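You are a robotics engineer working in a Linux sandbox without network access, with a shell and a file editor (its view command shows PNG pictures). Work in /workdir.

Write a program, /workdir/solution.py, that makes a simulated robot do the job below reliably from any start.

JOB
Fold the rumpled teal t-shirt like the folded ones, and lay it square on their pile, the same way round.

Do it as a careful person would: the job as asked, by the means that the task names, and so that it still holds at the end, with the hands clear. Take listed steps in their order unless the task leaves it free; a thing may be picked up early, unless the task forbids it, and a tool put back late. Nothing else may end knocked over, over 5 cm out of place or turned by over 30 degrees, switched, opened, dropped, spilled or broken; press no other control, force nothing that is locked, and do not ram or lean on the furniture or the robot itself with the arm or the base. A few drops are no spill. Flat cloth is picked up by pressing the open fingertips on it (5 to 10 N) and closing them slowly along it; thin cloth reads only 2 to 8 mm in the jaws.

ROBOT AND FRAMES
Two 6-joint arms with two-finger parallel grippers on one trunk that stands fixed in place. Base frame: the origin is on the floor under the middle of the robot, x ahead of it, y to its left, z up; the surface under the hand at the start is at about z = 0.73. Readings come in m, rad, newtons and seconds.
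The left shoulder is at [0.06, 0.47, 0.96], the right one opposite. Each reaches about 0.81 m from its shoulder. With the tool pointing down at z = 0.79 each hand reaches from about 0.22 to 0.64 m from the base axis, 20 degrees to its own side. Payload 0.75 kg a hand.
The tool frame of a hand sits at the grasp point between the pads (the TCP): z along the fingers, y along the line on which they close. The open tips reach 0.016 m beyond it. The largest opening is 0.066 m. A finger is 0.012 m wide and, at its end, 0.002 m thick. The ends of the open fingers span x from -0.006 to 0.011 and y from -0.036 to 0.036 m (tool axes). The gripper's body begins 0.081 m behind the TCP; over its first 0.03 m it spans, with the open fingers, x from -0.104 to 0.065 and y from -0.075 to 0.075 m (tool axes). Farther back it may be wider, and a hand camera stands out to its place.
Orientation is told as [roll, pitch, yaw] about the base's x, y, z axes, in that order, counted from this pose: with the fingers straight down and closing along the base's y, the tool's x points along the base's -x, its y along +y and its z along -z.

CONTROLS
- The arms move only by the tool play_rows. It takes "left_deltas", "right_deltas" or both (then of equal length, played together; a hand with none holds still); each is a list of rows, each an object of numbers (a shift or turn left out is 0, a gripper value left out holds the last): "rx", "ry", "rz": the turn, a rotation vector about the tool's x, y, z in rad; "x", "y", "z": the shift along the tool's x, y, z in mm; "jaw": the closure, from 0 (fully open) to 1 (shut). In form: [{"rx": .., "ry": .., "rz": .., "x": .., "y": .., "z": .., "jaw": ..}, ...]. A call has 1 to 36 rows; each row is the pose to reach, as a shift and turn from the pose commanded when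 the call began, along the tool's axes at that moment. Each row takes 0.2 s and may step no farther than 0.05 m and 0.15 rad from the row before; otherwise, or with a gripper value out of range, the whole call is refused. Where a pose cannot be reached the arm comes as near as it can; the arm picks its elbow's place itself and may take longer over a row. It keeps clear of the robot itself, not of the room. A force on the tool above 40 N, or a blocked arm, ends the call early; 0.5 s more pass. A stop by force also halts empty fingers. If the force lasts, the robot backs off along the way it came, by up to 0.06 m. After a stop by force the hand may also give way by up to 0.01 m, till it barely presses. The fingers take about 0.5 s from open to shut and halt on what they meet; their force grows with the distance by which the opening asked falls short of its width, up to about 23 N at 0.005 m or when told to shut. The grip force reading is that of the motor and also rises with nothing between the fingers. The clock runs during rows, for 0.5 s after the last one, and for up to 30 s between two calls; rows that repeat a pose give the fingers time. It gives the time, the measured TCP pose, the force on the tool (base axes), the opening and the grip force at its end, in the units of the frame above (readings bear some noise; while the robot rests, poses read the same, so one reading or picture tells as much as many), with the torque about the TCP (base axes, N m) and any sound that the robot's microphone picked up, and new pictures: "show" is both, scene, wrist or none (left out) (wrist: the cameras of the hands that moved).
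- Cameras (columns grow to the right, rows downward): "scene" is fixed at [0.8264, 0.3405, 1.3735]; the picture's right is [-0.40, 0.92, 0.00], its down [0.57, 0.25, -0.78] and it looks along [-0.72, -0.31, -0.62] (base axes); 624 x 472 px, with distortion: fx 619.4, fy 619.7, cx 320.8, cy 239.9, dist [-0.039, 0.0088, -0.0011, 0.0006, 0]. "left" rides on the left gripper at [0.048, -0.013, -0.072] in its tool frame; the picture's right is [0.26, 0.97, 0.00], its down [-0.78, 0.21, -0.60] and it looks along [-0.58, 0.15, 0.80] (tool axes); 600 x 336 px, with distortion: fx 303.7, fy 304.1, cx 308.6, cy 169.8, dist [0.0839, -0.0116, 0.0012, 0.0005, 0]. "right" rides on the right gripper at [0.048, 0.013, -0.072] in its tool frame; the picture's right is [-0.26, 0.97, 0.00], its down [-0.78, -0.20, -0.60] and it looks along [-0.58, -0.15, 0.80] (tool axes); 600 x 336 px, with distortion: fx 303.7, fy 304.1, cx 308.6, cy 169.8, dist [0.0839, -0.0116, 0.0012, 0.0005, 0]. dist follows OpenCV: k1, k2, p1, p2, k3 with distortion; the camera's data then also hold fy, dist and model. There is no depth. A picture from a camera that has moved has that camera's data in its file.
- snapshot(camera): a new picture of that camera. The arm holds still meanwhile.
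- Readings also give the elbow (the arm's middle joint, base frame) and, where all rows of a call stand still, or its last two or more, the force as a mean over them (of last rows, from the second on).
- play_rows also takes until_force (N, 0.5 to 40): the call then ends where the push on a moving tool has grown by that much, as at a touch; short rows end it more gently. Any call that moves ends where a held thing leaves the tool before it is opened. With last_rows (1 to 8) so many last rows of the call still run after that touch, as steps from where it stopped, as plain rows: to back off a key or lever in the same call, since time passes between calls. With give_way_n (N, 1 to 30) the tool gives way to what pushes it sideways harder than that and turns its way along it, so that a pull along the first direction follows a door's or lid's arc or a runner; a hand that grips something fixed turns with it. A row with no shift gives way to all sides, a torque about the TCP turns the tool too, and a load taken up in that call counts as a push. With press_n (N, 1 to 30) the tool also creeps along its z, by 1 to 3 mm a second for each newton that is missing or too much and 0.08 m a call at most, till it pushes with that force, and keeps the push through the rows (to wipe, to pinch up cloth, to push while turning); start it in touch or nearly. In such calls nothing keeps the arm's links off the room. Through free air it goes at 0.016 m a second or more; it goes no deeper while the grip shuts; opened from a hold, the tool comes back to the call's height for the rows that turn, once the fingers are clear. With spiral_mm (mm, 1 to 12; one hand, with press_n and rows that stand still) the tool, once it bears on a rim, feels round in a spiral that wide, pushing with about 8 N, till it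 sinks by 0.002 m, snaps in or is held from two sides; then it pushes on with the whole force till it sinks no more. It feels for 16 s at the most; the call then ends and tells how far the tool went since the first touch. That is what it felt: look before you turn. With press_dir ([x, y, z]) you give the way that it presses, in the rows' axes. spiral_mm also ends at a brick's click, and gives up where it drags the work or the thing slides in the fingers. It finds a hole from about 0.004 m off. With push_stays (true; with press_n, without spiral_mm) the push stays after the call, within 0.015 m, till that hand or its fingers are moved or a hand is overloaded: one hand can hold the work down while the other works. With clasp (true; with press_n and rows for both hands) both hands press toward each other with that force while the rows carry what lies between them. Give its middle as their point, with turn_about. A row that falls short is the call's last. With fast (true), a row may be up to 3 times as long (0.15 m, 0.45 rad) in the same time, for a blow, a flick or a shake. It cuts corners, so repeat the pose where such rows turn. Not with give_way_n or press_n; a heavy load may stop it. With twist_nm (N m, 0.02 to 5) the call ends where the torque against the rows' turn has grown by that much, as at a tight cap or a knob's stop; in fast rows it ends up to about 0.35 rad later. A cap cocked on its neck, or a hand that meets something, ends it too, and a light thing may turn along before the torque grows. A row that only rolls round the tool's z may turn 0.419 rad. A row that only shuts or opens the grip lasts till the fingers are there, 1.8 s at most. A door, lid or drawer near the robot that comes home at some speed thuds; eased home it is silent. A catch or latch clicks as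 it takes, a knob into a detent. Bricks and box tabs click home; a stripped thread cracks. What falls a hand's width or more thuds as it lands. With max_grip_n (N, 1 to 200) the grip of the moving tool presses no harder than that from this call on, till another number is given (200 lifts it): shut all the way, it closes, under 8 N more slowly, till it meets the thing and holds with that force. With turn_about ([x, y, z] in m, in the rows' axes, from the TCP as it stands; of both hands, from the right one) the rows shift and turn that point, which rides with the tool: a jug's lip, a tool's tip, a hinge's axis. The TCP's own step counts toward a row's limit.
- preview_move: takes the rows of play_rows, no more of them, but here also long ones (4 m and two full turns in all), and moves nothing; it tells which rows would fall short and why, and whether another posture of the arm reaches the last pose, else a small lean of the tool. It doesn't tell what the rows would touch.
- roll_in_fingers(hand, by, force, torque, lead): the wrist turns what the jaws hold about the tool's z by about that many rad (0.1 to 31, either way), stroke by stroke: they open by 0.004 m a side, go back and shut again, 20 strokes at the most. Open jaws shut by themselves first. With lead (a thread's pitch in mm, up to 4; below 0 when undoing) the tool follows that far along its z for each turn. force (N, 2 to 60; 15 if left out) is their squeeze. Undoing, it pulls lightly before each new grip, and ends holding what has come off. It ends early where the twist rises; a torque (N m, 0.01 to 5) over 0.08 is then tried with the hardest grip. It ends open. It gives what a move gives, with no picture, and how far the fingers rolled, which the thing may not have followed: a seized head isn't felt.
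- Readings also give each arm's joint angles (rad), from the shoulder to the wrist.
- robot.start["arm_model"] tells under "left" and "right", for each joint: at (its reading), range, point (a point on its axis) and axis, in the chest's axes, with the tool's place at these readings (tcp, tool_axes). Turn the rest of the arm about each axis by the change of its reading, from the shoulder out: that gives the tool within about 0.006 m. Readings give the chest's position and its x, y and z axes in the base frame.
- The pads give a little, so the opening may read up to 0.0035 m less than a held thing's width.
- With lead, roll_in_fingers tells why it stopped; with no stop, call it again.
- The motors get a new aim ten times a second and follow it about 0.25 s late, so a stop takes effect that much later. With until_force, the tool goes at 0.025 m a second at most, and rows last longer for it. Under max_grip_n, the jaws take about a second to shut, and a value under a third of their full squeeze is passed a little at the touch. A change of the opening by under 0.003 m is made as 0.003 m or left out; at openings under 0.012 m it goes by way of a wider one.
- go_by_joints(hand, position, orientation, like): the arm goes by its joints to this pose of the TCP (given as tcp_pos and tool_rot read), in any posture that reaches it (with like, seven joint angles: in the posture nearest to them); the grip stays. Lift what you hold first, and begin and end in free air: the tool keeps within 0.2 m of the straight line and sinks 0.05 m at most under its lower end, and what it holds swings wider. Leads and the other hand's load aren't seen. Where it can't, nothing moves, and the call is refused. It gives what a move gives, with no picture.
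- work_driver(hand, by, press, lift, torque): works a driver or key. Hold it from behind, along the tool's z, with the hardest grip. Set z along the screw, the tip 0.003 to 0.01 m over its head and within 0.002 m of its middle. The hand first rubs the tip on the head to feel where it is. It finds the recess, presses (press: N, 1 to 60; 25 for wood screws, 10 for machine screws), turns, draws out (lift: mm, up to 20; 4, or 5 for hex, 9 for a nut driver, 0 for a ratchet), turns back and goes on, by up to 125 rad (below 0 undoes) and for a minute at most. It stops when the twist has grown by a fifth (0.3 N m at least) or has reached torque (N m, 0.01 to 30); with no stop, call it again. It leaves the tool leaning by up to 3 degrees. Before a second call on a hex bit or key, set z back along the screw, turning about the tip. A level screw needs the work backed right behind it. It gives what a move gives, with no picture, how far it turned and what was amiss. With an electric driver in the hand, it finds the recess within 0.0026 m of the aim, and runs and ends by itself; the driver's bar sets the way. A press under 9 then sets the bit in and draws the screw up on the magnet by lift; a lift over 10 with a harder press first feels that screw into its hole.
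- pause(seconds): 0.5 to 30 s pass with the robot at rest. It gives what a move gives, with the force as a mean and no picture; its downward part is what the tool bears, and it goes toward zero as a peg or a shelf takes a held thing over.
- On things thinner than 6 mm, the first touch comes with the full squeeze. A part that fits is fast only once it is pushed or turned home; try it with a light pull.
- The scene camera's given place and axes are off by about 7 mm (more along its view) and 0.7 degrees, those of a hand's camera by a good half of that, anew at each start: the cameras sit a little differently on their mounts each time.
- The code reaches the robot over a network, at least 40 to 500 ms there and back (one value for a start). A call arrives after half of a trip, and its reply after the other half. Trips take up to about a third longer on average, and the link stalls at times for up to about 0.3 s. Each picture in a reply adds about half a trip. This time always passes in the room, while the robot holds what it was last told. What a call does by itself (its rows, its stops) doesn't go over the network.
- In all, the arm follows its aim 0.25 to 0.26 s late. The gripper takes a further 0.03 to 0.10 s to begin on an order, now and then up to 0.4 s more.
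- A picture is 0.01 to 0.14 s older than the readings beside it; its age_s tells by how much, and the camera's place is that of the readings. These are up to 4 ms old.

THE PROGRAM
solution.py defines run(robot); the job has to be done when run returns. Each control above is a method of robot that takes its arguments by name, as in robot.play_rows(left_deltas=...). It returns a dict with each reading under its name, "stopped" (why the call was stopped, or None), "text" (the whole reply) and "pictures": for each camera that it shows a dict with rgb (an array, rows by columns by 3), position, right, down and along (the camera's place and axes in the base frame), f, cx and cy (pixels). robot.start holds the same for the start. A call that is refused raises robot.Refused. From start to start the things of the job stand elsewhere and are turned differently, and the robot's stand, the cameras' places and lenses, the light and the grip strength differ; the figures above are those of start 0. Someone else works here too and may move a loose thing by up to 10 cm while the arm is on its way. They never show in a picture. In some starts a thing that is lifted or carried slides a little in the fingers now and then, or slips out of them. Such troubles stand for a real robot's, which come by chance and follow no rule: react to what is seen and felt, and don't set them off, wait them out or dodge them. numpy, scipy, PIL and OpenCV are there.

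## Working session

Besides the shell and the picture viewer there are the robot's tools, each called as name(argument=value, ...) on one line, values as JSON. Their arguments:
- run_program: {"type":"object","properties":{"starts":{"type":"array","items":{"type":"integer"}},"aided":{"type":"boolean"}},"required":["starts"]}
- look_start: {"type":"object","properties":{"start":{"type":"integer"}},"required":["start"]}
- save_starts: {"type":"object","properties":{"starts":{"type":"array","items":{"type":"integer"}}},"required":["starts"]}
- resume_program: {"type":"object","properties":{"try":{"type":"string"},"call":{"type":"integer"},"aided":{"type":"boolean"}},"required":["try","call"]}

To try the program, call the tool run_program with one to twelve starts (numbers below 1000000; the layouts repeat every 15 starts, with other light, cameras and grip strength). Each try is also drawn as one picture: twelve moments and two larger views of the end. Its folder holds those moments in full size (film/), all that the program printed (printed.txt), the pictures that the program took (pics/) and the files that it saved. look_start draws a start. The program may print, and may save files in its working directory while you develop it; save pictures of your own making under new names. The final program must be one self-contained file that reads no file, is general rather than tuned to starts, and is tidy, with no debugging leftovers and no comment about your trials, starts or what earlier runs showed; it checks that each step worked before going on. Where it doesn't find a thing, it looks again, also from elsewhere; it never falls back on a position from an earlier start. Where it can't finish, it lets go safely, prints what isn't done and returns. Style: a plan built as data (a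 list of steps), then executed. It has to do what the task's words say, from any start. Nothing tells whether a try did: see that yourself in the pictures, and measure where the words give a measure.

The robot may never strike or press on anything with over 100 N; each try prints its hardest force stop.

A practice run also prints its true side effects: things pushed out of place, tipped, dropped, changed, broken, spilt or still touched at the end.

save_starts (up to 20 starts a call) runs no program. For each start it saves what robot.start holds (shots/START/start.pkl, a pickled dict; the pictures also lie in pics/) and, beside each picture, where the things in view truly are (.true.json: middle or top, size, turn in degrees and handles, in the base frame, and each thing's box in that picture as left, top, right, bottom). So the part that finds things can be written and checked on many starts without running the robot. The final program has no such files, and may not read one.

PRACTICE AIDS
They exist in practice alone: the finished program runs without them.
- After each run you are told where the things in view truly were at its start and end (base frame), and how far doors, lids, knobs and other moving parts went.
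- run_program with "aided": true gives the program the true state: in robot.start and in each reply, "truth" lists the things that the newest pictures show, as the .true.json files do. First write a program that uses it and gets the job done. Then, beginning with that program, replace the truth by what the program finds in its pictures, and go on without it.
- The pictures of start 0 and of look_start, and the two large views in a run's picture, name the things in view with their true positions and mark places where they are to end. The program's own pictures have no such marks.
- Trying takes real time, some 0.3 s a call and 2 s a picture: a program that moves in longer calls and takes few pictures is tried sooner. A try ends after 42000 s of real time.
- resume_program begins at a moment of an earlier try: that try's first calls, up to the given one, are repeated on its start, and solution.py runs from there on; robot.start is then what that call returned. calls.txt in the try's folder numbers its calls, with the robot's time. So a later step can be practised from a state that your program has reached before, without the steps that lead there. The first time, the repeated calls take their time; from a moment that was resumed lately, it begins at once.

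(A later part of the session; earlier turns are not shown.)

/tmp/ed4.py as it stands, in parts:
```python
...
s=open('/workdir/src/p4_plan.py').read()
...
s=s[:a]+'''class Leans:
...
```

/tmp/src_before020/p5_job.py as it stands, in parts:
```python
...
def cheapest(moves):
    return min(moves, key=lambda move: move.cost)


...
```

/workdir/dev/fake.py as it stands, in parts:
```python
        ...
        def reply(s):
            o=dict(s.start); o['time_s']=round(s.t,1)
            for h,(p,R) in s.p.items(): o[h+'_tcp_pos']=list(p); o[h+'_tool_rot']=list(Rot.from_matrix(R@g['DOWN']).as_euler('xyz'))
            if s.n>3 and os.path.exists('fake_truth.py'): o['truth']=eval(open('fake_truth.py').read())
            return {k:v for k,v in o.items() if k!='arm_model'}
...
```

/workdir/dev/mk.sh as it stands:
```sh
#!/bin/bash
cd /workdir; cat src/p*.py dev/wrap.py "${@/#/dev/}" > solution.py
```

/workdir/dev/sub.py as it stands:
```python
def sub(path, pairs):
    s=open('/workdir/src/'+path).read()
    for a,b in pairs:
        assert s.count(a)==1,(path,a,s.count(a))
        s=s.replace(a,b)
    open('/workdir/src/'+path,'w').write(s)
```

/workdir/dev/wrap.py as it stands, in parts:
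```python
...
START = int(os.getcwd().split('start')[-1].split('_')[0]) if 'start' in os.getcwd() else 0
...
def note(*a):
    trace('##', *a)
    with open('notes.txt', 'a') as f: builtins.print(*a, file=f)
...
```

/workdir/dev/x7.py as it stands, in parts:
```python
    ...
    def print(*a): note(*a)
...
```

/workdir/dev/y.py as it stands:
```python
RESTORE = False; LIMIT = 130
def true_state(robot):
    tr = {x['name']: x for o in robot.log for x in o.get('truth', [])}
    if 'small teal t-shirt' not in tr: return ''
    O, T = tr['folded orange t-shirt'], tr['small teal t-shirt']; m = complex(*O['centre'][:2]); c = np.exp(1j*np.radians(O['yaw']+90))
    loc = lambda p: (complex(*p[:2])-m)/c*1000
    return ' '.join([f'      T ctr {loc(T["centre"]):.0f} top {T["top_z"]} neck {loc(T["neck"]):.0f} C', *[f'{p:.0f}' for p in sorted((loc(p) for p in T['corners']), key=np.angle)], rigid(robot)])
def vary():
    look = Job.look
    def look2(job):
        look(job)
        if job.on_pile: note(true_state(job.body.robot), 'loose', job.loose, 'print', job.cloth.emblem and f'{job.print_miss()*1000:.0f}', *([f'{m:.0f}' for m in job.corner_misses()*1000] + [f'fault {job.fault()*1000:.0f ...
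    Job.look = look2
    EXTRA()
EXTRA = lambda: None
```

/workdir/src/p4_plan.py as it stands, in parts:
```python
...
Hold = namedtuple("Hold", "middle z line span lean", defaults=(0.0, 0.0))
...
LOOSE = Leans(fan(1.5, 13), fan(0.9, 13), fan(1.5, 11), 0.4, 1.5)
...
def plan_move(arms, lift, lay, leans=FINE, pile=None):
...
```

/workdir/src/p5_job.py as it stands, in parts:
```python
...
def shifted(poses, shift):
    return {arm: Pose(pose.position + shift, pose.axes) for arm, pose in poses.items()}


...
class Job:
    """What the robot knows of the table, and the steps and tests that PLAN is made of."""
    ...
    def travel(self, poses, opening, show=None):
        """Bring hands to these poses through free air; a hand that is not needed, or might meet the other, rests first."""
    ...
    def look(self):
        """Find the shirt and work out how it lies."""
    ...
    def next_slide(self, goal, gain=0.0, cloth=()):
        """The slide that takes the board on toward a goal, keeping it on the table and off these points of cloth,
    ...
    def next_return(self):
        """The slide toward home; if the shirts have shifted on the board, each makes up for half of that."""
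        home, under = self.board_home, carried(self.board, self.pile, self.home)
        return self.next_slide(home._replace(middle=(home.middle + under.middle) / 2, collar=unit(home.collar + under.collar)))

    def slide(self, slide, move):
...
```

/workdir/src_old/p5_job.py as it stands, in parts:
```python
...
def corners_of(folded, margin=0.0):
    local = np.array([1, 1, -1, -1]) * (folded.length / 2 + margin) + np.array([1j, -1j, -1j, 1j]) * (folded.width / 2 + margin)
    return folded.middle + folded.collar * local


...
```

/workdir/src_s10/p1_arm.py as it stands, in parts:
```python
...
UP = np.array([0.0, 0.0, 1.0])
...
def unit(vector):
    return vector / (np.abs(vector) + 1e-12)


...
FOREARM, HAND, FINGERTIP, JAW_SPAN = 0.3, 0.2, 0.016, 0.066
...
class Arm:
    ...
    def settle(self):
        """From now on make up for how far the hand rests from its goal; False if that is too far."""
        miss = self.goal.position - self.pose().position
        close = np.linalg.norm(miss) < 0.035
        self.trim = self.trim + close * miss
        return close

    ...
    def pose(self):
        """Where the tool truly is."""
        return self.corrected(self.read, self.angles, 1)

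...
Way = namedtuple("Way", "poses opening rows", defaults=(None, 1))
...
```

```bash
cd /workdir; cat src/p1_arm.py; sed -n 125,260p src/p2_view.py
```

```text
"""Fold the teal t-shirt like the ones on the pile and lay it square on top of them.

The arms are first calibrated against the grain of the table. The shirt is shaken out, laid flat by
its hem and halved; its sides are folded under as it is laid on the pile. That takes both hands, so
the pile is drawn within their reach on its board and slid back afterwards. After every step the
robot looks at the shirt and goes on from the furthest step of PLAN whose result it sees.

Points on the table are complex numbers x + iy in the base frame; a direction is one of length 1.
"""
from collections import namedtuple
from functools import cached_property, partial, reduce
from itertools import islice

import cv2
import numpy as np
from scipy.ndimage import map_coordinates
from scipy.spatial.transform import Rotation

TABLE_Z = 0.73
UP = np.array([0.0, 0.0, 1.0])


class Setback(Exception):
    """A step did not work out."""


class OutOfReach(Setback):
    """A step cannot be done where the shirt lies now."""


# ---------------------------------------------------------------- geometry

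def at(point, z):
    point = np.asarray(point)
    return np.stack(np.broadcast_arrays(point.real, point.imag, z), -1).astype(float)


def flat(position):
    return position[..., 0] + 1j * position[..., 1]


def unit(vector):
    return vector / (np.abs(vector) + 1e-12)


def turn(vector):
    return Rotation.from_rotvec(vector).as_matrix()


def turn_between(first, second):
    """The rotation vector, in the axes of `first`, that leads to `second`."""
    return Rotation.from_matrix(first.T @ second).as_rotvec()


def excess(value):
    return np.maximum(value, 0.0) ** 2


FINGERS_DOWN = np.diag([-1.0, 1.0, -1.0])


def tool_axes(yaw, pitch=0.0, roll=0.0):
    """The hand's camera faces `yaw`; the fingers lean ahead by `pitch` and to the left by `roll`."""
    angles = np.stack(np.broadcast_arrays(yaw, -np.asarray(pitch), roll), -1)
    matrices = Rotation.from_euler("ZYX", angles.reshape(-1, 3)).as_matrix()
    return matrices.reshape(angles.shape[:-1] + (3, 3)) @ FINGERS_DOWN


# ---------------------------------------------------------------- arms

ELBOW = np.array([0.0596, 0.0, 0.3])
UPPER_ARM, ELBOW_OFFSET = np.linalg.norm(ELBOW), np.arctan2(ELBOW[0], ELBOW[2])
FOREARM, HAND, FINGERTIP, JAW_SPAN = 0.3, 0.2, 0.016, 0.066
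WRIST_REACH, FULL_STRETCH = 0.58, 0.598
STAND_FRONT, STAND_TOP = 0.175, 0.85
GRIPPER_BODY = np.array([(x, side * y, z) for side in (1, -1) for x, y, z in (
    (0.068, 0.03, -0.081), (0.03, 0.075, -0.081), (-0.03, 0.075, -0.081), (-0.104, 0.03, -0.081),
    (-0.118, 0.02, -0.12), (0.07, 0.02, -0.12), (0.0, 0.055, -0.04), (0.0, 0.04, -HAND))])
# Expected size of an arm's errors: joint offsets, shift and tilt of its base, shift and turn of its camera.
ERROR_SIZES = np.array([0.01, 0.01, 0.012, 0.04, 0.04, 0.07] + [0.004, 0.004, 0.012, 0.004, 0.004]
                       + [0.004] * 3 + [0.007] * 3)
ARM_ERRORS = 11

Pose = namedtuple("Pose", "position axes")


class Wall(namedtuple("Wall", "point outward")):
    """An edge of the table beyond which other furniture may stand."""

    def beyond(self, points):
        return ((points - self.point) / self.outward).real


def gripper_body(position, axes):
    return position[..., None, :] + GRIPPER_BODY @ np.swapaxes(axes, -1, -2)


class Arm:
    """Kinematics of one arm, and the difference between where it reads and where it truly is."""

    def __init__(self, name, side):
        self.name, self.side = name, side
        self.shoulder = np.array([0.06, 0.47 * side, 0.96])
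        self.errors = np.zeros(len(ERROR_SIZES))
        self.opening, self.walls = JAW_SPAN, []
        self.read = self.angles = self.width = self.command = self.goal = self.trim = self.fingers = None

    def take_reading(self, reply):
        axes = Rotation.from_euler("xyz", reply[f"{self.name}_tool_rot"]).as_matrix() @ FINGERS_DOWN
        self.read = Pose(np.array(reply[f"{self.name}_tcp_pos"]), axes)
        self.angles = np.delete(reply[f"{self.name}_joint angles"], 2)
        self.angles[[0, 3, 5]] *= -self.side
        self.width = reply[f"{self.name}_gripper_width"]

    def stay(self):
        """Take the place where the hand has come to rest as the one commanded."""
        self.command, self.goal, self.trim = self.read, self.pose(), np.zeros(3)

    def settle(self):
        """From now on make up for how far the hand rests from its goal; False if that is too far."""
        miss = self.goal.position - self.pose().position
        close = np.linalg.norm(miss) < 0.035
        self.trim = self.trim + close * miss
        return close

    def links(self, angles):
        """A point on each joint's axis, that axis, and the pose of the tool."""
        position, axes, points, hinges = self.shoulder, np.eye(3), [], []
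        for angle, hinge, link in zip(angles, np.eye(3)[[2, 1, 1, 2, 1, 2]],
                                      (0 * UP, ELBOW, FOREARM * UP, 0 * UP, 0 * UP, HAND * UP)):
            points.append(position)
            hinges.append(axes @ hinge)
            axes = axes @ turn(angle * hinge)
            position = position + axes @ link
        return np.array(points), np.array(hinges), Pose(position, axes)

    def solve(self, position, axes):
        """Joint angles for any number of poses, and the distance of the wrist from the shoulder."""
        wrist = position - HAND * axes[..., 2] - self.shoulder
        distance = np.linalg.norm(wrist, axis=-1)
        swing = np.angle(flat(wrist))
        bend = np.arccos(np.clip((distance ** 2 - UPPER_ARM ** 2 - FOREARM ** 2) / (2 * UPPER_ARM * FOREARM), -1, 1))
        lean = np.arctan2(np.abs(flat(wrist)), wrist[..., 2]) - np.angle(UPPER_ARM + FOREARM * np.exp(1j * bend))
        out = np.exp(1j * swing)
        forearm = np.stack([at(out * np.cos(lean + bend), -np.sin(lean + bend)), at(1j * out, 0.0),
                            at(out * np.sin(lean + bend), np.cos(lean + bend))], -2)
        hand = forearm @ axes
        return np.stack([swing, lean - ELBOW_OFFSET, bend + ELBOW_OFFSET,
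                         np.arctan2(hand[..., 1, 2], hand[..., 0, 2]), np.arccos(np.clip(hand[..., 2, 2], -1, 1)),
                         np.arctan2(hand[..., 2, 1], -hand[..., 2, 0])], -1), distance

    def strain(self, position, axes, floor=TABLE_Z, pile=None):
        """Grows from 0 as a pose nears the arm's limits or the gripper nears the floor, the pile, the stand or a wall."""
        angles, distance = self.solve(position, axes)
        body = gripper_body(position, axes)
        if pile:
            floor = np.where(beyond(pile, flat(body).T).T < 0.02, pile.top - 0.005, floor)
        off_stand = np.minimum(np.maximum(body[..., 0] - STAND_FRONT, body[..., 2] - STAND_TOP).min(-1),
                               np.maximum(position[..., 0] - STAND_FRONT - 0.01, position[..., 2] - STAND_TOP))
        berth = np.interp(body[..., 2], (0.97, 1.0, 1.15, 1.25), (0.065, 0.0, 0.0, -0.3))
        walls = sum(excess((berth + wall.beyond(flat(body))).max(-1) / 0.012) for wall in self.walls)
        return (walls + excess((distance - WRIST_REACH) / 0.015) + excess((np.abs(angles[..., 0]) - 1.6) / 0.2)
                + excess((angles[..., 1] - 1.12) / 0.07)
                + excess((angles[..., 2] - 2.9) / 0.12) + excess((np.abs(angles[..., 3]) - 2.0) / 0.4)
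                + excess((angles[..., 4] - 2.0) / 0.12) + excess((0.45 - angles[..., 4]) / 0.2)
                + excess((np.abs(angles[..., 5]) - 2.8) / 0.15)
                + excess((floor + 0.03 - body[..., 2]).max(-1) / 0.012) + excess((0.037 - off_stand) / 0.01))

    def error_slope(self, angles, point):
        """How each of the errors shifts and turns something that rides on the hand at this point."""
        points, hinges, tool = self.links(angles)
        eye, zero = np.eye(3), np.zeros((3, 3))
        tilt = np.cross(eye[:2], point - at(0.4, TABLE_Z)).T
        return np.block([[np.cross(hinges, point - points).T, eye, tilt, tool.axes, zero],
                         [hinges.T, zero, eye[:, :2], zero, tool.axes]])

    def corrected(self, pose, angles, sign):
        twist = sign * self.error_slope(angles, pose.position)[:, :ARM_ERRORS] @ self.errors[:ARM_ERRORS]
        return Pose(pose.position + twist[:3], turn(twist[3:]) @ pose.axes)

    def pose(self):
        """Where the tool truly is."""
        return self.corrected(self.read, self.angles, 1)

    def aim(self, pose):
        """The pose to command so that the tool truly comes to this one, as far as the arm is long enough."""
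        position, axes = self.corrected(pose, self.solve(*pose)[0], -1)
        wrist = position + self.trim - HAND * axes[:, 2] - self.shoulder
        return Pose(position + self.trim - wrist * max(1 - FULL_STRETCH / np.linalg.norm(wrist), 0.0), axes)


# ---------------------------------------------------------------- motion

ROW_SHIFT, ROW_TURN, ROWS_PER_CALL, FAST_PACE = 0.045, 0.135, 36, 3

# Where the hands go next ({arm: Pose}), how wide they open on the way, and in how many rows at least.
Way = namedtuple("Way", "poses opening rows", defaults=(None, 1))


def rows_needed(first, second):
    return max(np.linalg.norm(second.position - first.position) / ROW_SHIFT,
               np.linalg.norm(turn_between(first.axes, second.axes)) / ROW_TURN)


def straight(arm, start, end, share):
    return Pose(start.position + share * (end.position - start.position),
                start.axes @ turn(share * turn_between(start.axes, end.axes)))


def by_joints(arm, start, end, share):
    """Between two poses in free air; the hand does not dip on the way."""
    first, last = arm.solve(*start)[0], arm.solve(*end)[0]
    position, axes = arm.links(first + share * (last - first))[2]
    lowest = min(start.position[2] + share * (end.position[2] - start.position[2]), 1.0)
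    return Pose(position + max(lowest - position[2], 0.0) * UP, axes)


class Body:
    """Moves both arms through true poses and keeps their readings."""

    def __init__(self, robot):
        self.robot = robot
        self.arms = self.left, self.right = Arm("left", 1), Arm("right", -1)
        self.reply = robot.start
        for arm in self.arms:
            arm.take_reading(robot.start)
            arm.stay()

    def move(self, *ways, between=straight, show=None, **options):
        """Go through the ways; returns why the robot stopped early, or None."""
        arms = [arm for arm in self.arms if any(arm in way.poses for way in ways)]
        paths = {arm: [(arm.goal, arm.opening)] for arm in arms}
        pace = FAST_PACE if options.get("fast") else 1
        for way in ways:
            ends = {arm: (paths[arm][-1][0], way.poses.get(arm) or paths[arm][-1][0]) for arm in arms}
            samples = [[between(arm, *ends[arm], k / 8) for k in range(9)] for arm in arms]
            count = max(way.rows, int(np.ceil(8 / pace * max(rows_needed(*pair) for poses in samples
                                                             for pair in zip(poses, poses[1:])))))
            for arm in arms:
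                before = paths[arm][-1][1]
                after = way.opening if way.opening is not None and arm in way.poses else before
                paths[arm] += [(between(arm, *ends[arm], k / count), before + (after - before) * k / count)
                               for k in range(1, count + 1)]
        return self.play({arm: path[1:] for arm, path in paths.items()}, pace, show, **options)

    def play(self, paths, pace, show, **options):
        length = len(next(iter(paths.values())))
        for first in range(0, length, ROWS_PER_CALL):
            call = dict(options)
            if show and first + ROWS_PER_CALL >= length:
                call["show"] = show
            for arm, path in paths.items():
                call[f"{arm.name}_deltas"] = self.rows(arm, path[first:first + ROWS_PER_CALL], pace)
            self.reply = self.robot.play_rows(**call)
            for arm in self.arms:
                arm.take_reading(self.reply)
            short = [arm for arm in paths if any(key.startswith(f"{arm.name} hand out") for key in self.reply)]
            behind = max(np.linalg.norm(arm.read.position - arm.command.position) for arm in paths) > 0.04
            stopped = self.reply["stopped"] or ("a hand fell short" if short and behind else None)
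            for arm in paths if stopped else short:
                arm.stay()
            if stopped:
                return stopped
        return None

    @staticmethod
    def rows(arm, path, pace):
        origin, rows = arm.command, []
        for arm.goal, arm.opening in path:
            aim = arm.aim(arm.goal)
            arm.command = straight(arm, arm.command, aim, 1 / max(rows_needed(arm.command, aim) / (1.08 * pace), 1))
            numbers = [*1000 * origin.axes.T @ (arm.command.position - origin.position),
                       *turn_between(origin.axes, arm.command.axes), np.clip(1 - arm.opening / JAW_SPAN, 0, 1)]
            rows.append(dict(zip(("x", "y", "z", "rx", "ry", "rz", "jaw"), map(float, numbers))))
        return rows

    def views(self):
        """The hand cameras' pictures of the last reply."""
        pictures = self.reply.get("pictures") or {}
        return [View(arm, pictures[arm.name]) for arm in self.arms if arm.name in pictures]
# ---------------------------------------------------------------- calibration

GRAIN_GRID = Grid(0.14 - 0.6j, 0.955 + 0.455j, 0.002)
PATCH = 24

# Patches of the table in one view: their numbers, the rays to them, and how sharply each is fixed.
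Ties = namedtuple("Ties", "view patches rays weights")


def grain(view):
    """The table's fine texture, charted and of even contrast, and where it is known."""
    bare = morph(morph(view.wood, cv2.MORPH_CLOSE, 2), cv2.MORPH_ERODE, 5)
    seen, shade, bare = view.chart(GRAIN_GRID, TABLE_Z, view.shade, bare)
    known = (seen & (bare > 0.99) & (view.footprint(GRAIN_GRID.points) < 0.005)).astype(np.float32)

    def mean(image, sigma):
        return blur(image * known, sigma) / (blur(known, sigma) + 1e-3)

    detail = mean(shade, 0.8) - mean(shade, 4)
    return np.clip(detail / np.sqrt(mean(detail ** 2, 8) + 1e-6), -2, 2) * known, known


def search_grain(view, pattern, covered):
    """Shift and turn a view on the table to where its grain best fits the pattern."""
    texture, known = grain(view)
    middle = np.argwhere(known).mean(0)
    spectra = [np.fft.rfft2(image) for image in (pattern, covered)]
    fits = []
    for degrees in np.arange(-10.5, 10.6, 1.5):
        warp = cv2.getRotationMatrix2D(tuple(middle[::-1]), degrees, 1)
        match, overlap = (np.roll(np.fft.irfft2(spectrum * np.fft.rfft2(cv2.warpAffine(image, warp, known.shape[::-1])).conj(),
                                                known.shape), (35, 35), (0, 1))[:71, :71]
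                          for spectrum, image in zip(spectra, (texture, known)))
        score = match / np.sqrt(np.abs(overlap) + 1000)
        fits.append((score.max(), np.radians(degrees), np.unravel_index(score.argmax(), score.shape)))
    _, angle, (rows, columns) = max(fits)
    pivot = GRAIN_GRID.low + GRAIN_GRID.cell * complex(*middle)
    shift = (flat(view.camera().position) - pivot) * (np.exp(1j * angle) - 1)
    view.twist = view.twist + np.r_[at(shift + GRAIN_GRID.cell * complex(rows - 35, columns - 35), 0.0), angle * UP]


def tie_grain(view, pattern, covered, scales):
    """Settle a view on the pattern, coarse to fine; None where the two do not agree."""
    for scale in scales:
        texture, known = grain(view)
        texture, wanted = blur(texture, scale), blur(pattern, scale)
        shared = morph(known * covered, cv2.MORPH_ERODE, 2)
        if shared.sum() < 2000:
            return None
        gradient = np.stack(np.gradient((texture + wanted) / 2, GRAIN_GRID.cell), -1)[shared]
        slope = np.einsum("ni,nia->na", gradient, view.drift(GRAIN_GRID.points[shared]))
        misfit = (texture - wanted)[shared]
        trust = 1 / (1 + 2 * misfit ** 2)
        damping = np.diag([3e5] * 3 + [3e4] * 3)
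        view.twist = view.twist + 1.5 * np.linalg.solve(slope.T * trust @ slope + damping, slope.T * trust @ misfit)
    if np.corrcoef(texture[shared], wanted[shared])[0, 1] < 0.6:
        return None
    cells = np.argwhere(shared) // PATCH
    patches, index = np.unique(cells[:, 0] * 100 + cells[:, 1], return_inverse=True)
    weights = np.zeros((len(patches), 2, 2))
    np.add.at(weights, index, gradient[:, :, None] * gradient[:, None, :] * trust[:, None, None] / 30)
    middles = GRAIN_GRID.low + GRAIN_GRID.cell * PATCH * (patches // 100 + 1j * (patches % 100) + 0.5 + 0.5j)
    return Ties(view, patches, view.rays_to(middles), weights)


def fit_errors(arms, ties):
    """Find the errors of the arms with which all views put each patch in the same place.

    Returns the views that agree with the result.
    """
    patches, size = np.unique(np.concatenate([tie.patches for tie in ties])), len(ERROR_SIZES)
    prior = np.diag(np.tile(ERROR_SIZES, len(arms)) ** -2.0)
    trust = np.ones(len(ties))
    for _ in range(20):
        errors = np.concatenate([arm.errors for arm in arms])
        terms, total = [], np.zeros((len(patches), 2, 2)) + np.eye(2)
        mean_place, mean_slope = np.zeros((len(patches), 2)), np.zeros((len(patches), 2, len(errors)))
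        for tie, share in zip(ties, trust):
            view, index = tie.view, np.searchsorted(patches, tie.patches)
            view.twist = view.slope @ view.arm.errors
            points = view.points_of(tie.rays)
            place, slope = at(points, 0.0)[:, :2], np.zeros((len(points), 2, len(errors)))
            first = size * arms.index(view.arm)
            slope[..., first:first + size] = view.drift(points) @ view.slope
            weights = share * (tie.weights + 1e4 * np.eye(2))
            total[index] += weights
            mean_place[index] += np.einsum("nij,nj->ni", weights, place)
            mean_slope[index] += weights @ slope
            terms.append((index, place, slope, weights))
        total -= np.eye(2)
        mean_place, mean_slope = np.linalg.solve(total, mean_place[..., None])[..., 0], np.linalg.solve(total, mean_slope)
        normal, pull, misfits = prior.copy(), prior @ errors, []
        for index, place, slope, weights in terms:
            miss, slope = place - mean_place[index], slope - mean_slope[index]
            normal += np.einsum("nia,nib->ab", slope, weights @ slope)
            pull += np.einsum("nia,nij,nj->a", slope, weights, miss)
            misfits.append(np.sqrt(np.mean(miss ** 2)))
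        for arm, part in zip(arms, np.split(errors - np.linalg.solve(normal, pull), len(arms))):
            arm.errors = part
        trust = 1 / (1 + (np.array(misfits) / max(1.5 * np.median(misfits), 0.001)) ** 2) ** 2
    return [tie.view for tie, misfit in zip(ties, misfits) if misfit < 0.004]


def calibrate(arms, views):
    """Set the arms' errors from overlapping views of the table; returns the views that bear them out."""
    areas = {view: grain(view)[1].sum() for view in views}
    views = sorted((view for view in views if areas[view] > 3000), key=areas.get, reverse=True)
    if len(views) < 4:
        return []
    total, count = grain(views[0])
    ties = {views[0]: None}
    for view in views[1:] * 2:
        if view not in ties:
            view.twist = view.slope @ view.arm.errors
            pattern = total / np.sqrt(np.maximum(count * (count + 1) / 2, 1))
            search_grain(view, pattern, (count > 0).astype(np.float32))
            if tie_grain(view, pattern, count > 0, (2, 1.5, 1.2, 1, 0.7, 0.7)):
                ties[view] = grain(view)
                total, count = total + ties[view][0], count + ties[view][1]
    agreeing = list(ties)
    for _ in range(3):
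        charts = {view: grain(view) for view in agreeing}
        total, count = (sum(chart[k] for chart in charts.values()) for k in (0, 1))
        found = []
        for view in views:
            texture, known = charts.get(view, (0, 0))
            found.append(tie_grain(view, (total - texture) / np.maximum(count - known, 1), count > known, (1.2, 0.8, 0.7)))
        found = [tie for tie in found if tie]
        if len(found) < 4:
            return []
        agreeing = fit_errors(arms, found)
        for view in views:
            view.twist = view.slope @ view.arm.errors
        if len(agreeing) < 4:
            return []
    return agreeing
```

```bash
cd /workdir; python - <<'E'
exec(open('/workdir/dev/sub.py').read())
sub('p5_job.py',[('''        return self.next_slide(home._replace(middle=(home.middle + under.middle) / 2, collar=unit(home.collar + under.collar)))
''','''        goal = home._replace(middle=(home.middle + under.middle) / 2, collar=unit(home.collar + under.collar))
        return self.next_slide(goal, cloth=self.cloth.outline[::8] if self.cloth.area and not self.on_pile else ())
''')])
E
cat > dev/e1.py <<'E'
def pat(job, point, z, opening):
    line = 1j * job.pile.collar
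    moves = [plan_move([arm], [Hold(point, z, way)], [Hold(point, z + 0.09, way)], LOOSE, job.pile) for arm in job.arms for way in (line, 1j * line)]
    move = cheapest(moves); note(f'    pat {move.effort:.1f}')
    if move.effort > 20: return
    poses = move.poses[0]
    job.travel(shifted(poses, 0.14 * UP), opening)
    job.body.move(Way(shifted(poses, 0.055 * UP), rows=4))
    [arm.settle() for arm in poses]
    job.body.move(Way(poses, rows=5), Way(poses, rows=3))
    arm, = poses; note('    at', round(arm.pose().position[2] + FINGERTIP * arm.pose().axes[2, 2], 3), job.body.reply[arm.name + '_ft_force'])
    job.body.move(Way(shifted(poses, 0.04 * UP), rows=4), Way(shifted(poses, 0.14 * UP)))
def EXTRA():
    inner = Job.return_pile; done = []
    def outer(job):
        if job.package and not done:
            done.append(1); note('PAT'); p = job.package
            for point in corners_of(p._replace(width=p.width - 0.06, length=p.length - 0.05))[2:]:
                pat(job, point, job.pile.top + 0.006, 0.03 if START % 2 else 0.012)
            job.look()
        return inner(job)
    Job.return_pile = outer
    global PLAN
    PLAN = [s._replace(act=outer) if s.name == 'return_pile' else s for s in PLAN]
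E
bash dev/mk.sh x7.py y.py e1.py; python -c "import solution"; bash dev/g1.sh 105 106 107 108 109 110 111 112
```

```text
rim 4s 105 eff 2.2  2.9+5 (4s)  2.0+0 (6s)  2.5+10 (25s)
     <1790 0.54,-0.14 110> [Dr2 0.63,-0.21 50] <624 0.54,-0.14 110> [Pr1 0.73,-0.23 81] <805 0.54,-0.14 110> [Dr4 0.60,-0.19 107] <80 0.54,-0.14 110> [Dr1 0.54,-0.15 110] clear 0.034  2.7+1 (2s)  2.1+0 (1s)  38.5+2 (1s)   BAD row left 0 [ 0.584 -0.044  0.808] [-0.78  1.22  0.52  0.04  0.65 -0.06] 0.598

     [Pr1 0.63,-0.15 89] [Pr3 0.75,-0.22 81] [Dr1 0.65,-0.19 52] [Pr4 0.76,-0.23 51] home True 0.010  bad 15 t 324 mem 364
rim 4s 106 eff 0.4  0.7+0 (3s)  1.1+0 (6s)  0.5+4 (22s)
     <529 0.44,-0.20 -47> [Dr1 0.38,-0.26 -18] <64 0.44,-0.20 -47> [Dl2 0.43,-0.20 -40] clear 0.030  3.8+0 (1s)  0.4+0 (0s)  6.4+1 (1s)
     [Pl2 0.40,-0.26 -18] [Pr1 0.43,-0.36 -2] home True 0.006  bad 0 t 235 mem 384
rim 3s 107 eff 0.1  0.3+0 (4s)  1.1+0 (6s)  0.8+7 (24s)
     <1804 0.40,-0.20 -57> [Dr1 0.44,-0.44 -25] <779 0.44,-0.20 -42> [Dr1 0.40,-0.30 -14] <169 0.44,-0.20 -42> [Dr1 0.39,-0.26 -14] <92 0.44,-0.18 -42> [Dr1 0.42,-0.25 -22] <55 0.44,-0.20 -42> [Pr1 0.47,-0.28 -37] <84 0.44,-0.20 -42> [Pr1 0.43,-0.21 -42] clear 0.033  1.2+0 (1s)  0.6+0 (1s)  5.2+0 (2s)
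     [Pl4 0.41,-0.29 -20] [Pr1 0.38,-0.42 2] [Pr1 0.37,-0.50 1] home True 0.015  bad 0 t 321 mem 388
rim 3s 108 eff 0.0  0.4+0 (4s)  1.1+0 (5s)  0.8+8 (22s)
     <1909 0.44,-0.20 -45> [Dr1 0.42,-0.38 -19] <402 0.44,-0.20 -45> [Dr1 0.40,-0.27 -24] <65 0.44,-0.20 -45> [Dl2 0.43,-0.20 -42] clear 0.025  1.0+0 (1s)  0.4+0 (0s)  6.1+0 (1s)
     [Pl4 0.40,-0.29 -15] [Pr1 0.39,-0.41 -20] [Pr1 0.41,-0.52 0] home True 0.005  bad 0 t 268 mem 392
rim 4s 109 eff 1.0  1.4+7 (4s)  2.0+0 (6s)  2.4+22 (25s)
     <3535 0.40,-0.12 -14> [Dr1 0.64,-0.34 34] <2066 0.40,-0.12 -14> [Dr1 0.51,-0.27 17] <473 0.40,-0.12 -14> [Dr1 0.41,-0.16 -2] <4 0.40,-0.12 -14> [Dl1 0.39,-0.12 -10] clear 0.042  2.8+4 (1s)  3.3+0 (1s)  31.5+5 (2s)
     [Dl2 0.50,-0.03 -6] [Pl4 0.56,-0.14 14] [Pr2 0.66,-0.23 30] [Pr1 0.77,-0.32 44] [Pr2 0.80,-0.34 49] home True 0.012  bad 0 t 338 mem 364
rim 3s 110 eff 0.2  0.5+0 (3s)  1.1+0 (5s)  0.8+7 (26s)
     <1837 0.40,-0.20 -57> [Dr1 0.44,-0.43 -26] <683 0.44,-0.20 -42> [Dr1 0.40,-0.28 -21] <82 0.44,-0.20 -42> [Dr1 0.41,-0.27 -25] <60 0.44,-0.20 -42> [Dl3 0.43,-0.21 -40] clear 0.030  1.3+0 (1s)  0.6+0 (1s)  5.7+0 (2s)
     [Pl2 0.41,-0.27 -18] [Pr1 0.43,-0.38 2] [Pr1 0.39,-0.51 3] home True 0.001  bad 0 t 286 mem 386
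rim 3s 111 eff 0.0  0.2+0 (4s)  1.1+0 (6s)  1.0+7 (22s)
     <1787 0.44,-0.20 -46> [Dr1 0.42,-0.37 -14] <424 0.44,-0.20 -46> [Dr2 0.49,-0.33 -38] <247 0.44,-0.20 -46> [Pr1 0.43,-0.21 -48] clear 0.032  1.1+0 (1s)  0.5+0 (0s)  5.3+0 (1s)
     [Pl4 0.39,-0.30 -21] [Pr1 0.38,-0.44 -3] [Pr1 0.38,-0.51 -4] home True 0.002  bad 0 t 269 mem 390
rim 4s 112 eff 5.2  5.8+8 (4s)  1.6+0 (6s)  3.9+22 (24s)
     <3435 0.42,-0.14 -12> [Dr1 0.63,-0.34 30] <1859 0.42,-0.14 -12> [Dr1 0.50,-0.26 13] <353 0.42,-0.14 -12> [Dr1 0.42,-0.18 -1] <20 0.42,-0.14 -12> [Dl1 0.42,-0.14 -10] <1 0.42,-0.14 -12> clear 0.042  2.1+10 (1s)  1.2+0 (1s)  18.2+7 (1s)
     [Pl5 0.46,-0.22 5] [Pr1 0.61,-0.25 6] [Pr1 0.66,-0.34 35] [Pr1 0.77,-0.38 49] home True 0.006  bad 0 t 325 mem 396
```

```bash
cd /workdir; ls runs | tail -3; bash dev/mk.sh x7.py y.py e1.py; python -c "import solution; print('ok')"
```

```text
040_start178
040_start179
040_start184
ok
```

run_program(starts=[180,181,183,185,187,188,189,190,191,192,197,199], aided=true)

```text
start 180: the program ran to its end; ended at 633 s after 161 calls; force stops 0; side effects: none; picture: runs/041_start180/film.png
truly, at the start (base frame, m): small teal t-shirt middle [0.417, 0.136, 0.762], its own corners (two of the hem, then the upper outer ends) [[0.346, 0.1, 0.731], [0.409, 0.137, 0.731], [0.502, 0.066, 0.731], [0.335, 0.184, 0.731]], the middle of its top edge [0.503, 0.15, 0.735], 20% lying open
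truly, at the end (base frame, m): small teal t-shirt middle [0.789, -0.236, 0.792], its own corners (two of the hem, then the upper outer ends) [[0.844, -0.18, 0.782], [0.903, -0.192, 0.781], [0.767, -0.211, 0.781], [0.796, -0.205, 0.788]], the middle of its top edge [0.877, -0.171, 0.784], 28% lying open
truly, parts that move: coffee mill drawer slides from 0 (shut) to 70 (open) mm: -0 at the start, -0 to -0 on the way, -0 at the end
shake_out lay_flat halve draw_pile stack tuck return_pile PAT Done: the sh

start 181: the program ran to its end; ended at 599 s after 163 calls; force stops 0; side effects: none; picture: runs/041_start181/film.png
truly, at the start (base frame, m): small teal t-shirt middle [0.434, 0.141, 0.762], its own corners (two of the hem, then the upper outer ends) [[0.355, 0.149, 0.731], [0.428, 0.145, 0.731], [0.468, 0.035, 0.731], [0.392, 0.225, 0.731]], the middle of its top edge [0.514, 0.105, 0.735], 21% lying open; folded orange t-shirt middle [0.421, -0.362, 0.769], turned -91.0 degrees; folded yellow t-shirt middle [0.431, -0.36, 0.748], turned -94.0 degrees; linen board middle [0.426, -0.357, 0.734], turned -92.0 degrees
truly, at the end (base frame, m): small teal t-shirt middle [0.418, -0.364, 0.791], its own corners (two of the hem, then the upper outer ends) [[0.505, -0.32, 0.781], [0.493, -0.386, 0.781], [0.442, -0.336, 0.781], [0.439, -0.315, 0.781]], the middle of its top edge [0.53, -0.374, 0.781], 30% lying open
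truly, parts that move: coffee mill drawer slides from 0 (shut) to 70 (open) mm: -0 at the start, -0 to -0 on the way, -0 at the end
shake_out lay_flat halve draw_pile stack tuck return_pile PAT Done: the sh

start 183: the program ran to its end; ended at 502 s after 144 calls; force stops 0; side effects: none; picture: runs/041_start183/film.png
truly, at the start (base frame, m): small teal t-shirt middle [0.379, 0.023, 0.762], its own corners (two of the hem, then the upper outer ends) [[0.301, 0.007, 0.731], [0.371, 0.025, 0.731], [0.442, -0.068, 0.731], [0.313, 0.091, 0.731]], the middle of its top edge [0.465, 0.012, 0.735], 21% lying open
truly, at the end (base frame, m): small teal t-shirt middle [0.399, -0.533, 0.793], its own corners (two of the hem, then the upper outer ends) [[0.381, -0.453, 0.781], [0.485, -0.551, 0.781], [0.406, -0.529, 0.787], [0.426, -0.489, 0.786]], the middle of its top edge [0.527, -0.515, 0.781], 30% lying open
shake_out lay_flat halve draw_pile stack tuck return_pile PAT Done: the sh

start 185: the program ran to its end; ended at 646 s after 158 calls; force stops 0; side effects: none; picture: runs/041_start185/film.png
truly, at the start (base frame, m): small teal t-shirt middle [0.391, 0.019, 0.762], its own corners (two of the hem, then the upper outer ends) [[0.316, -0.006, 0.731], [0.384, 0.021, 0.731], [0.465, -0.064, 0.731], [0.319, 0.079, 0.731]], the middle of its top edge [0.478, 0.018, 0.735], 21% lying open; folded orange t-shirt middle [0.378, -0.512, 0.769], turned -88.0 degrees; folded yellow t-shirt middle [0.388, -0.508, 0.748], turned -91.0 degrees; linen board middle [0.383, -0.508, 0.734], turned -89.0 degrees
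truly, at the end (base frame, m): small teal t-shirt middle [0.369, -0.519, 0.791], its own corners (two of the hem, then the upper outer ends) [[0.45, -0.469, 0.79], [0.419, -0.561, 0.794], [0.397, -0.484, 0.781], [0.403, -0.475, 0.781]], the middle of its top edge [0.492, -0.51, 0.781], 32% lying open
truly, parts that move: coffee mill drawer slides from 0 (shut) to 70 (open) mm: -0 at the start, -0 to -0 on the way, -0 at the end
shake_out lay_flat halve draw_pile stack tuck return_pile PAT Done: the sh

start 187: the program ran to its end; ended at 1904 s after 567 calls; force stops 1, the hardest at 40 N; side effects: none; picture: runs/041_start187/film.png
truly, at the start (base frame, m): small teal t-shirt middle [0.47, -0.016, 0.762], its own corners (two of the hem, then the upper outer ends) [[0.445, -0.091, 0.731], [0.464, -0.021, 0.731], [0.58, -0.005, 0.731], [0.378, -0.039, 0.731]], the middle of its top edge [0.521, 0.054, 0.735], 21% lying open
truly, at the end (base frame, m): small teal t-shirt middle [0.777, -0.391, 0.794], its own corners (two of the hem, then the upper outer ends) [[0.742, -0.331, 0.781], [0.844, -0.358, 0.793], [0.779, -0.35, 0.78], [0.758, -0.325, 0.785]], the middle of its top edge [0.846, -0.291, 0.781], 30% lying open
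truly, parts that move: coffee mill drawer slides from 0 (shut) to 70 (open) mm: -0 at the start, -0 to -0 on the way, -0 at the end; pepper mill crank turns from 0 (shut) to 360 (open) degrees: 0 at the start, 0 to 0 on the way, 0 at the end
shake_out string_out shake_out string_out shake_out string_out shake_out fetch shake_out lay_flat string_out shake_out string_out setback: the string_out setback: the string_out setback: a p string_out setback: a p fetch shake_out setback: the lay_flat setback: the shake_out lay_flat halve draw_pile stack tuck return_pile PAT Done: the sh

start 188: the program ran to its end; ended at 644 s after 156 calls; force stops 0; side effects: none; picture: runs/041_start188/film.png
truly, at the start (base frame, m): small teal t-shirt middle [0.351, 0.192, 0.762], its own corners (two of the hem, then the upper outer ends) [[0.275, 0.168, 0.731], [0.343, 0.194, 0.731], [0.422, 0.108, 0.731], [0.279, 0.253, 0.731]], the middle of its top edge [0.437, 0.19, 0.735], 21% lying open; folded orange t-shirt middle [0.37, -0.31, 0.769], turned -89.0 degrees; folded yellow t-shirt middle [0.38, -0.305, 0.748], turned -91.0 degrees; linen board middle [0.375, -0.305, 0.734], turned -90.0 degrees
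truly, at the end (base frame, m): small teal t-shirt middle [0.361, -0.317, 0.793], its own corners (two of the hem, then the upper outer ends) [[0.366, -0.246, 0.781], [0.447, -0.338, 0.781], [0.365, -0.316, 0.785], [0.401, -0.258, 0.792]], the middle of its top edge [0.481, -0.32, 0.781], 30% lying open; folded orange t-shirt middle [0.373, -0.311, 0.769], turned -87.0 degrees
truly, parts that move: coffee mill drawer slides from 0 (shut) to 70 (open) mm: -0 at the start, -0 to -0 on the way, -0 at the end
shake_out lay_flat halve draw_pile stack tuck return_pile PAT Done: the sh

start 189: the program ran to its end; ended at 688 s after 170 calls; force stops 0; side effects: none; picture: runs/041_start189/film.png
truly, at the start (base frame, m): small teal t-shirt middle [0.415, 0.014, 0.762], its own corners (two of the hem, then the upper outer ends) [[0.336, 0.024, 0.731], [0.409, 0.018, 0.731], [0.445, -0.093, 0.731], [0.375, 0.1, 0.731]], the middle of its top edge [0.493, -0.024, 0.735], 21% lying open
truly, at the end (base frame, m): small teal t-shirt middle [0.365, -0.526, 0.793], its own corners (two of the hem, then the upper outer ends) [[0.373, -0.436, 0.781], [0.441, -0.562, 0.789], [0.384, -0.49, 0.787], [0.388, -0.452, 0.789]], the middle of its top edge [0.488, -0.516, 0.781], 30% lying open
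truly, parts that move: coffee mill drawer slides from 0 (shut) to 70 (open) mm: -0 at the start, -0 to -0 on the way, -0 at the end
shake_out lay_flat halve draw_pile stack tuck return_pile PAT Done: the sh

start 190: the program ran to its end; ended at 610 s after 157 calls; force stops 1, the hardest at 43 N; side effects: none; picture: runs/041_start190/film.png
truly, at the start (base frame, m): small teal t-shirt middle [0.43, 0.09, 0.762], its own corners (two of the hem, then the upper outer ends) [[0.356, 0.119, 0.731], [0.426, 0.096, 0.731], [0.436, -0.02, 0.731], [0.412, 0.183, 0.731]], the middle of its top edge [0.498, 0.036, 0.735], 21% lying open
truly, at the end (base frame, m): small teal t-shirt middle [0.442, -0.415, 0.794], its own corners (two of the hem, then the upper outer ends) [[0.499, -0.383, 0.783], [0.52, -0.427, 0.781], [0.447, -0.401, 0.78], [0.474, -0.358, 0.781]], the middle of its top edge [0.559, -0.428, 0.781], 29% lying open
shake_out lay_flat halve draw_pile stack tuck return_pile PAT Done: the sh

start 191: the program ran to its end; ended at 566 s after 156 calls; force stops 0; side effects: none; picture: runs/041_start191/film.png
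truly, at the start (base frame, m): small teal t-shirt middle [0.495, 0.141, 0.762], its own corners (two of the hem, then the upper outer ends) [[0.424, 0.105, 0.731], [0.488, 0.141, 0.731], [0.58, 0.07, 0.731], [0.414, 0.19, 0.731]], the middle of its top edge [0.581, 0.153, 0.735], 21% lying open; folded orange t-shirt middle [0.442, -0.314, 0.769], turned -91.0 degrees; folded yellow t-shirt middle [0.452, -0.313, 0.748], turned -94.0 degrees; linen board middle [0.448, -0.31, 0.734], turned -93.0 degrees
truly, at the end (base frame, m): small teal t-shirt middle [0.455, -0.319, 0.791], its own corners (two of the hem, then the upper outer ends) [[0.54, -0.273, 0.782], [0.544, -0.341, 0.781], [0.466, -0.298, 0.78], [0.496, -0.313, 0.781]], the middle of its top edge [0.566, -0.313, 0.781], 30% lying open
fetch shake_out lay_flat halve draw_pile stack tuck return_pile PAT Done: the sh

start 192: the program ran to its end; ended at 699 s after 184 calls; force stops 1, the hardest at 42 N; side effects: none; picture: runs/041_start192/film.png
truly, at the start (base frame, m): small teal t-shirt middle [0.343, -0.004, 0.762], its own corners (two of the hem, then the upper outer ends) [[0.264, 0.002, 0.731], [0.337, 0.0, 0.731], [0.379, -0.109, 0.731], [0.299, 0.079, 0.731]], the middle of its top edge [0.423, -0.038, 0.735], 20% lying open; folded orange t-shirt middle [0.378, -0.515, 0.769], turned -90.0 degrees; folded yellow t-shirt middle [0.388, -0.512, 0.748], turned -93.0 degrees; linen board middle [0.383, -0.51, 0.734], turned -92.0 degrees
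truly, at the end (base frame, m): small teal t-shirt middle [0.369, -0.531, 0.793], its own corners (two of the hem, then the upper outer ends) [[0.382, -0.451, 0.781], [0.449, -0.535, 0.784], [0.376, -0.522, 0.798], [0.419, -0.498, 0.784]], the middle of its top edge [0.488, -0.536, 0.78], 29% lying open
truly, parts that move: coffee mill drawer slides from 0 (shut) to 70 (open) mm: -0 at the start, -0 to -0 on the way, -0 at the end
shake_out lay_flat halve draw_pile stack tuck return_pile PAT Done: the sh

start 197: the program ran to its end; ended at 699 s after 186 calls; force stops 0; side effects: none; picture: runs/041_start197/film.png
truly, at the start (base frame, m): small teal t-shirt middle [0.329, -0.015, 0.762], its own corners (two of the hem, then the upper outer ends) [[0.251, -0.007, 0.731], [0.323, -0.011, 0.731], [0.362, -0.121, 0.731], [0.288, 0.07, 0.731]], the middle of its top edge [0.408, -0.051, 0.735], 21% lying open
truly, at the end (base frame, m): small teal t-shirt middle [0.364, -0.522, 0.793], its own corners (two of the hem, then the upper outer ends) [[0.448, -0.503, 0.781], [0.436, -0.544, 0.792], [0.383, -0.491, 0.78], [0.393, -0.474, 0.78]], the middle of its top edge [0.477, -0.516, 0.782], 29% lying open
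shake_out lay_flat halve draw_pile stack tuck return_pile PAT Done: the sh

start 199: the program ran to its end; ended at 3906 s after 785 calls; force stops 0; side effects: none; picture: runs/041_start199/film.png
truly, at the start (base frame, m): small teal t-shirt middle [0.448, -0.013, 0.762], its own corners (two of the hem, then the upper outer ends) [[0.386, -0.063, 0.731], [0.441, -0.014, 0.731], [0.546, -0.064, 0.731], [0.359, 0.017, 0.731]], the middle of its top edge [0.529, 0.017, 0.735], 21% lying open
truly, at the end (base frame, m): small teal t-shirt middle [0.448, -0.013, 0.762], its own corners (two of the hem, then the upper outer ends) [[0.386, -0.063, 0.731], [0.441, -0.014, 0.731], [0.546, -0.064, 0.731], [0.359, 0.017, 0.731]], the middle of its top edge [0.529, 0.017, 0.735], 21% lying open; pepper mill middle [0.523, 0.537, 0.96], turned 45.0 degrees
truly, parts that move: coffee mill drawer slides from 0 (shut) to 70 (open) mm: -0 at the start, -0 to -0 on the way, -0 at the end; pepper mill crank turns from 0 (shut) to 360 (open) degrees: 0 at the start, 0 to 0 on the way, 0 at the end
setback: the setback: the setback: the setback: the setback: the setback: the setback: the setback: the setback: the setback: the setback: the setback: the setback: the setback: the setback: the setback: the setback: the setback: the setback: the setback: the setback: the setback: the setback: the setback: the setback: the setback: the setback: the setback: the Not done: fe
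```

```bash
cd /workdir; head -12 runs/041_start199/notes.txt | cut -c1-200; echo; cut -c1-170 runs/041_start187/notes.txt | head -130; for r in runs/041_*; do echo $r $(grep -o "top 0.[0-9]*\|pat [0-9.]*\|at 0.[0-9]*\|fault [-0-9]*" $r/notes.txt | tail -n +3); done
```

```text
  setback: the table or the pile cannot be made out
  setback: the table or the pile cannot be made out
  setback: the table or the pile cannot be made out
  setback: the table or the pile cannot be made out
  setback: the table or the pile cannot be made out
  setback: the table or the pile cannot be made out
  setback: the table or the pile cannot be made out
  setback: the table or the pile cannot be made out
  setback: the table or the pile cannot be made out
  setback: the table or the pile cannot be made out
  setback: the table or the pile cannot be made out
  setback: the table or the pile cannot be made out

    pile (0.777-0.38j) 48 b[0.781, -0.368]-44 o[0.781, -0.375]-43
  [22] 4min A 0.027
shake_out
    cost 6.1+8.0 [0.47-0.02j 0.31-0.04j] [13. 98.]
    grip [0.0022, 0.0042]
    span 0.44
    held [0.0022, 0.0036]
  [43] 10min A 0.083
string_out
    cost 0.8+0.8 [0.27+0.19j 0.45+0.3j ] [ 90. 162.]
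    grip [0.0022]
    held [0.0017]
  [64] 14min A 0.044
    cost 0.1+0.3 [0.39-0.08j 0.59-0.34j] [90. 42.]
    grip [0.005]
    held [0.0045]
  [75] 16min A 0.059
shake_out
    cost 0.3+7.5 [0.46-0.19j 0.31-0.04j] [136.  98.]
    grip [0.0039, 0.007]
    span 0.5
    held [0.0031, 0.0053]
  [96] 23min A 0.081
string_out
    cost 0.6+0.8 [0.31+0.2j 0.45+0.3j] [ 90. 162.]
    grip [0.0036]
    held [0.0031]
  [117] 27min A 0.051
    cost 0.5+0.3 [0.26-0.06j 0.59-0.34j] [90. 42.]
    grip [0.0034]
    held [0.0034]
  [129] 31min A 0.061
shake_out
    cost 0.3+7.4 [0.48-0.15j 0.31-0.04j] [112.  98.]
    grip [0.0034, 0.005]
    span 0.5
    held [0.0031, 0.0042]
  [140] 36min A 0.088
string_out
    cost 0.9+0.8 [0.26+0.13j 0.45+0.3j ] [ 90. 162.]
    grip [0.0025]
    held [0.0025]
  [159] 38min A 0.062
    cost 0.9+0.3 [0.24-0.1j  0.59-0.34j] [90. 42.]
    grip [0.0034]
    held [0.0031]
  [170] 40min A 0.057
shake_out
    cost 0.3+7.4 [0.49-0.16j 0.31-0.04j] [116.  98.]
    grip [0.0025, 0.0056]
    span 0.5
    held [0.0025, 0.0045]
  [191] 43min A 0.089
fetch
    cost 0.0+0.2 [0.33-0.2j  0.36-0.18j] [32. 32.]
    grip [0.0045]
    held [0.0042]
  [212] 45min A 0.084
shake_out
    cost 0.2+7.4 [0.32-0.01j 0.31-0.04j] [97. 98.]
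    grip [0.0025, 0.0034]
    span 0.5
    held [0.0025, 0.0031]
  [234] 49min A 0.078 hem
lay_flat
    cost 2.4+0.3 [0.46-0.12j 0.31+0.02j] [67. 82.]
    grip [0.0025, 0.0025]
    held [0.0022, 0.0025]
  [243] 51min A 0.075
string_out
    cost 0.1+0.3 [0.29-0.12j 0.59-0.34j] [90. 42.]
    grip [0.0031]
    held [0.0031]
  [252] 54min A 0.067
    cost 0.7+0.8 [0.32+0.01j 0.45+0.3j ] [ 90. 162.]
    grip [0.0045]
    held [0.0039]
  [271] 57min A 0.045
shake_out
    cost 0.4+7.4 [0.43+0.11j 0.31-0.04j] [84. 98.]
    grip [0.0034, 0.0042]
    span 0.5
    held [0.0031, 0.0042]
  [292] 61min A 0.033
string_out
    cost 0.1+0.3 [0.32-0.23j 0.59-0.34j] [90. 42.]
    grip [0.0392]
  setback: the shirt has been moved
    held [0.0392]
  [310] 62min A 0.033
string_out
    cost 0.1+0.3 [0.32-0.23j 0.59-0.34j] [90. 42.]
    grip [0.0409]
  setback: the shirt has been moved
    held [0.0409]
  [318] 62min A 0.034
string_out
    cost 0.1+0.3 [0.32-0.26j 0.55-0.36j] [90. 34.]
    grip [0.0]
  setback: a pinch came up empty
    held [0.0]
  [327] 63min A 0.034
string_out
    cost 0.1+0.3 [0.32-0.26j 0.55-0.36j] [90. 34.]
    grip [0.0]
  setback: a pinch came up empty
    held [0.0]
  [346] 65min A 0.033
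fetch
    cost 0.0+0.6 [0.34+0.04j 0.34+0.16j] [89. 89.]
    grip [0.0045]
    held [0.0045]
  [368] 69min A 0.037
shake_out
    cost 0.5+7.4 [0.3 -0.01j 0.31-0.04j] [73. 98.]
    grip [0.0064, 0.0039]
    span 0.495
    held [0.0059, 0.0006]
  setback: the shirt slipped out
  [389] 74min A 0.046 hem
lay_flat
    cost 140.3+9.6 [0.39+0.26j 0.63-0.04j] [26. 82.]
    grip [0.0661, 0.0655]
  setback: the hands cannot do that from here
  [403] 75min A 0.046 hem
shake_out
    cost 14.4+8.3 [0.46+0.17j 0.31-0.04j] [-3. 98.]
    grip [0.0042, 0.0045]
    span 0.5
    held [0.0036, 0.0042]
runs/041_start180 top 0.815 fault -10 pat 0.2 at 0.791 pat 0.0 at 0.791 top 0.814 fault -10 top 0.814 fault -1
runs/041_start181 top 0.815 fault -9 pat 0.0 at 0.788 pat 0.0 at 0.79 top 0.812 fault -10 top 0.812 fault -5
runs/041_start183 top 0.826 fault -3 pat 0.0 at 0.789 pat 0.0 at 0.79 top 0.823 fault -6 top 0.822 fault -10
runs/041_start185 top 0.821 fault -13 pat 0.0 at 0.79 pat 0.0 at 0.788 top 0.812 fault -13 top 0.811 fault -13
runs/041_start187 top 0.827 fault -10 pat 0.0 at 0.788 pat 0.0 at 0.789 top 0.825 fault -12 top 0.825 fault -10
runs/041_start188 top 0.825 fault -12 pat 0.0 at 0.789 pat 0.0 at 0.789 top 0.823 fault -13 top 0.823 fault -13
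runs/041_start189 top 0.824 fault -12 pat 0.0 at 0.789 pat 0.0 at 0.788 top 0.822 fault -13 top 0.821 fault -11
runs/041_start190 top 0.832 fault -11 pat 0.0 at 0.789 pat 0.0 at 0.79 top 0.824 fault -10 top 0.824 fault -10
runs/041_start191 top 0.818 fault -6 pat 0.0 at 0.788 pat 0.0 at 0.791 top 0.813 fault -7 top 0.813 fault -2
runs/041_start192 top 0.824 fault -11 pat 0.0 at 0.788 pat 0.0 at 0.789 top 0.822 fault -12 top 0.822 fault -13
runs/041_start197 top 0.837 fault -8 pat 0.0 at 0.788 pat 0.0 at 0.789 top 0.816 fault -8 top 0.816 fault -5
runs/041_start199
```

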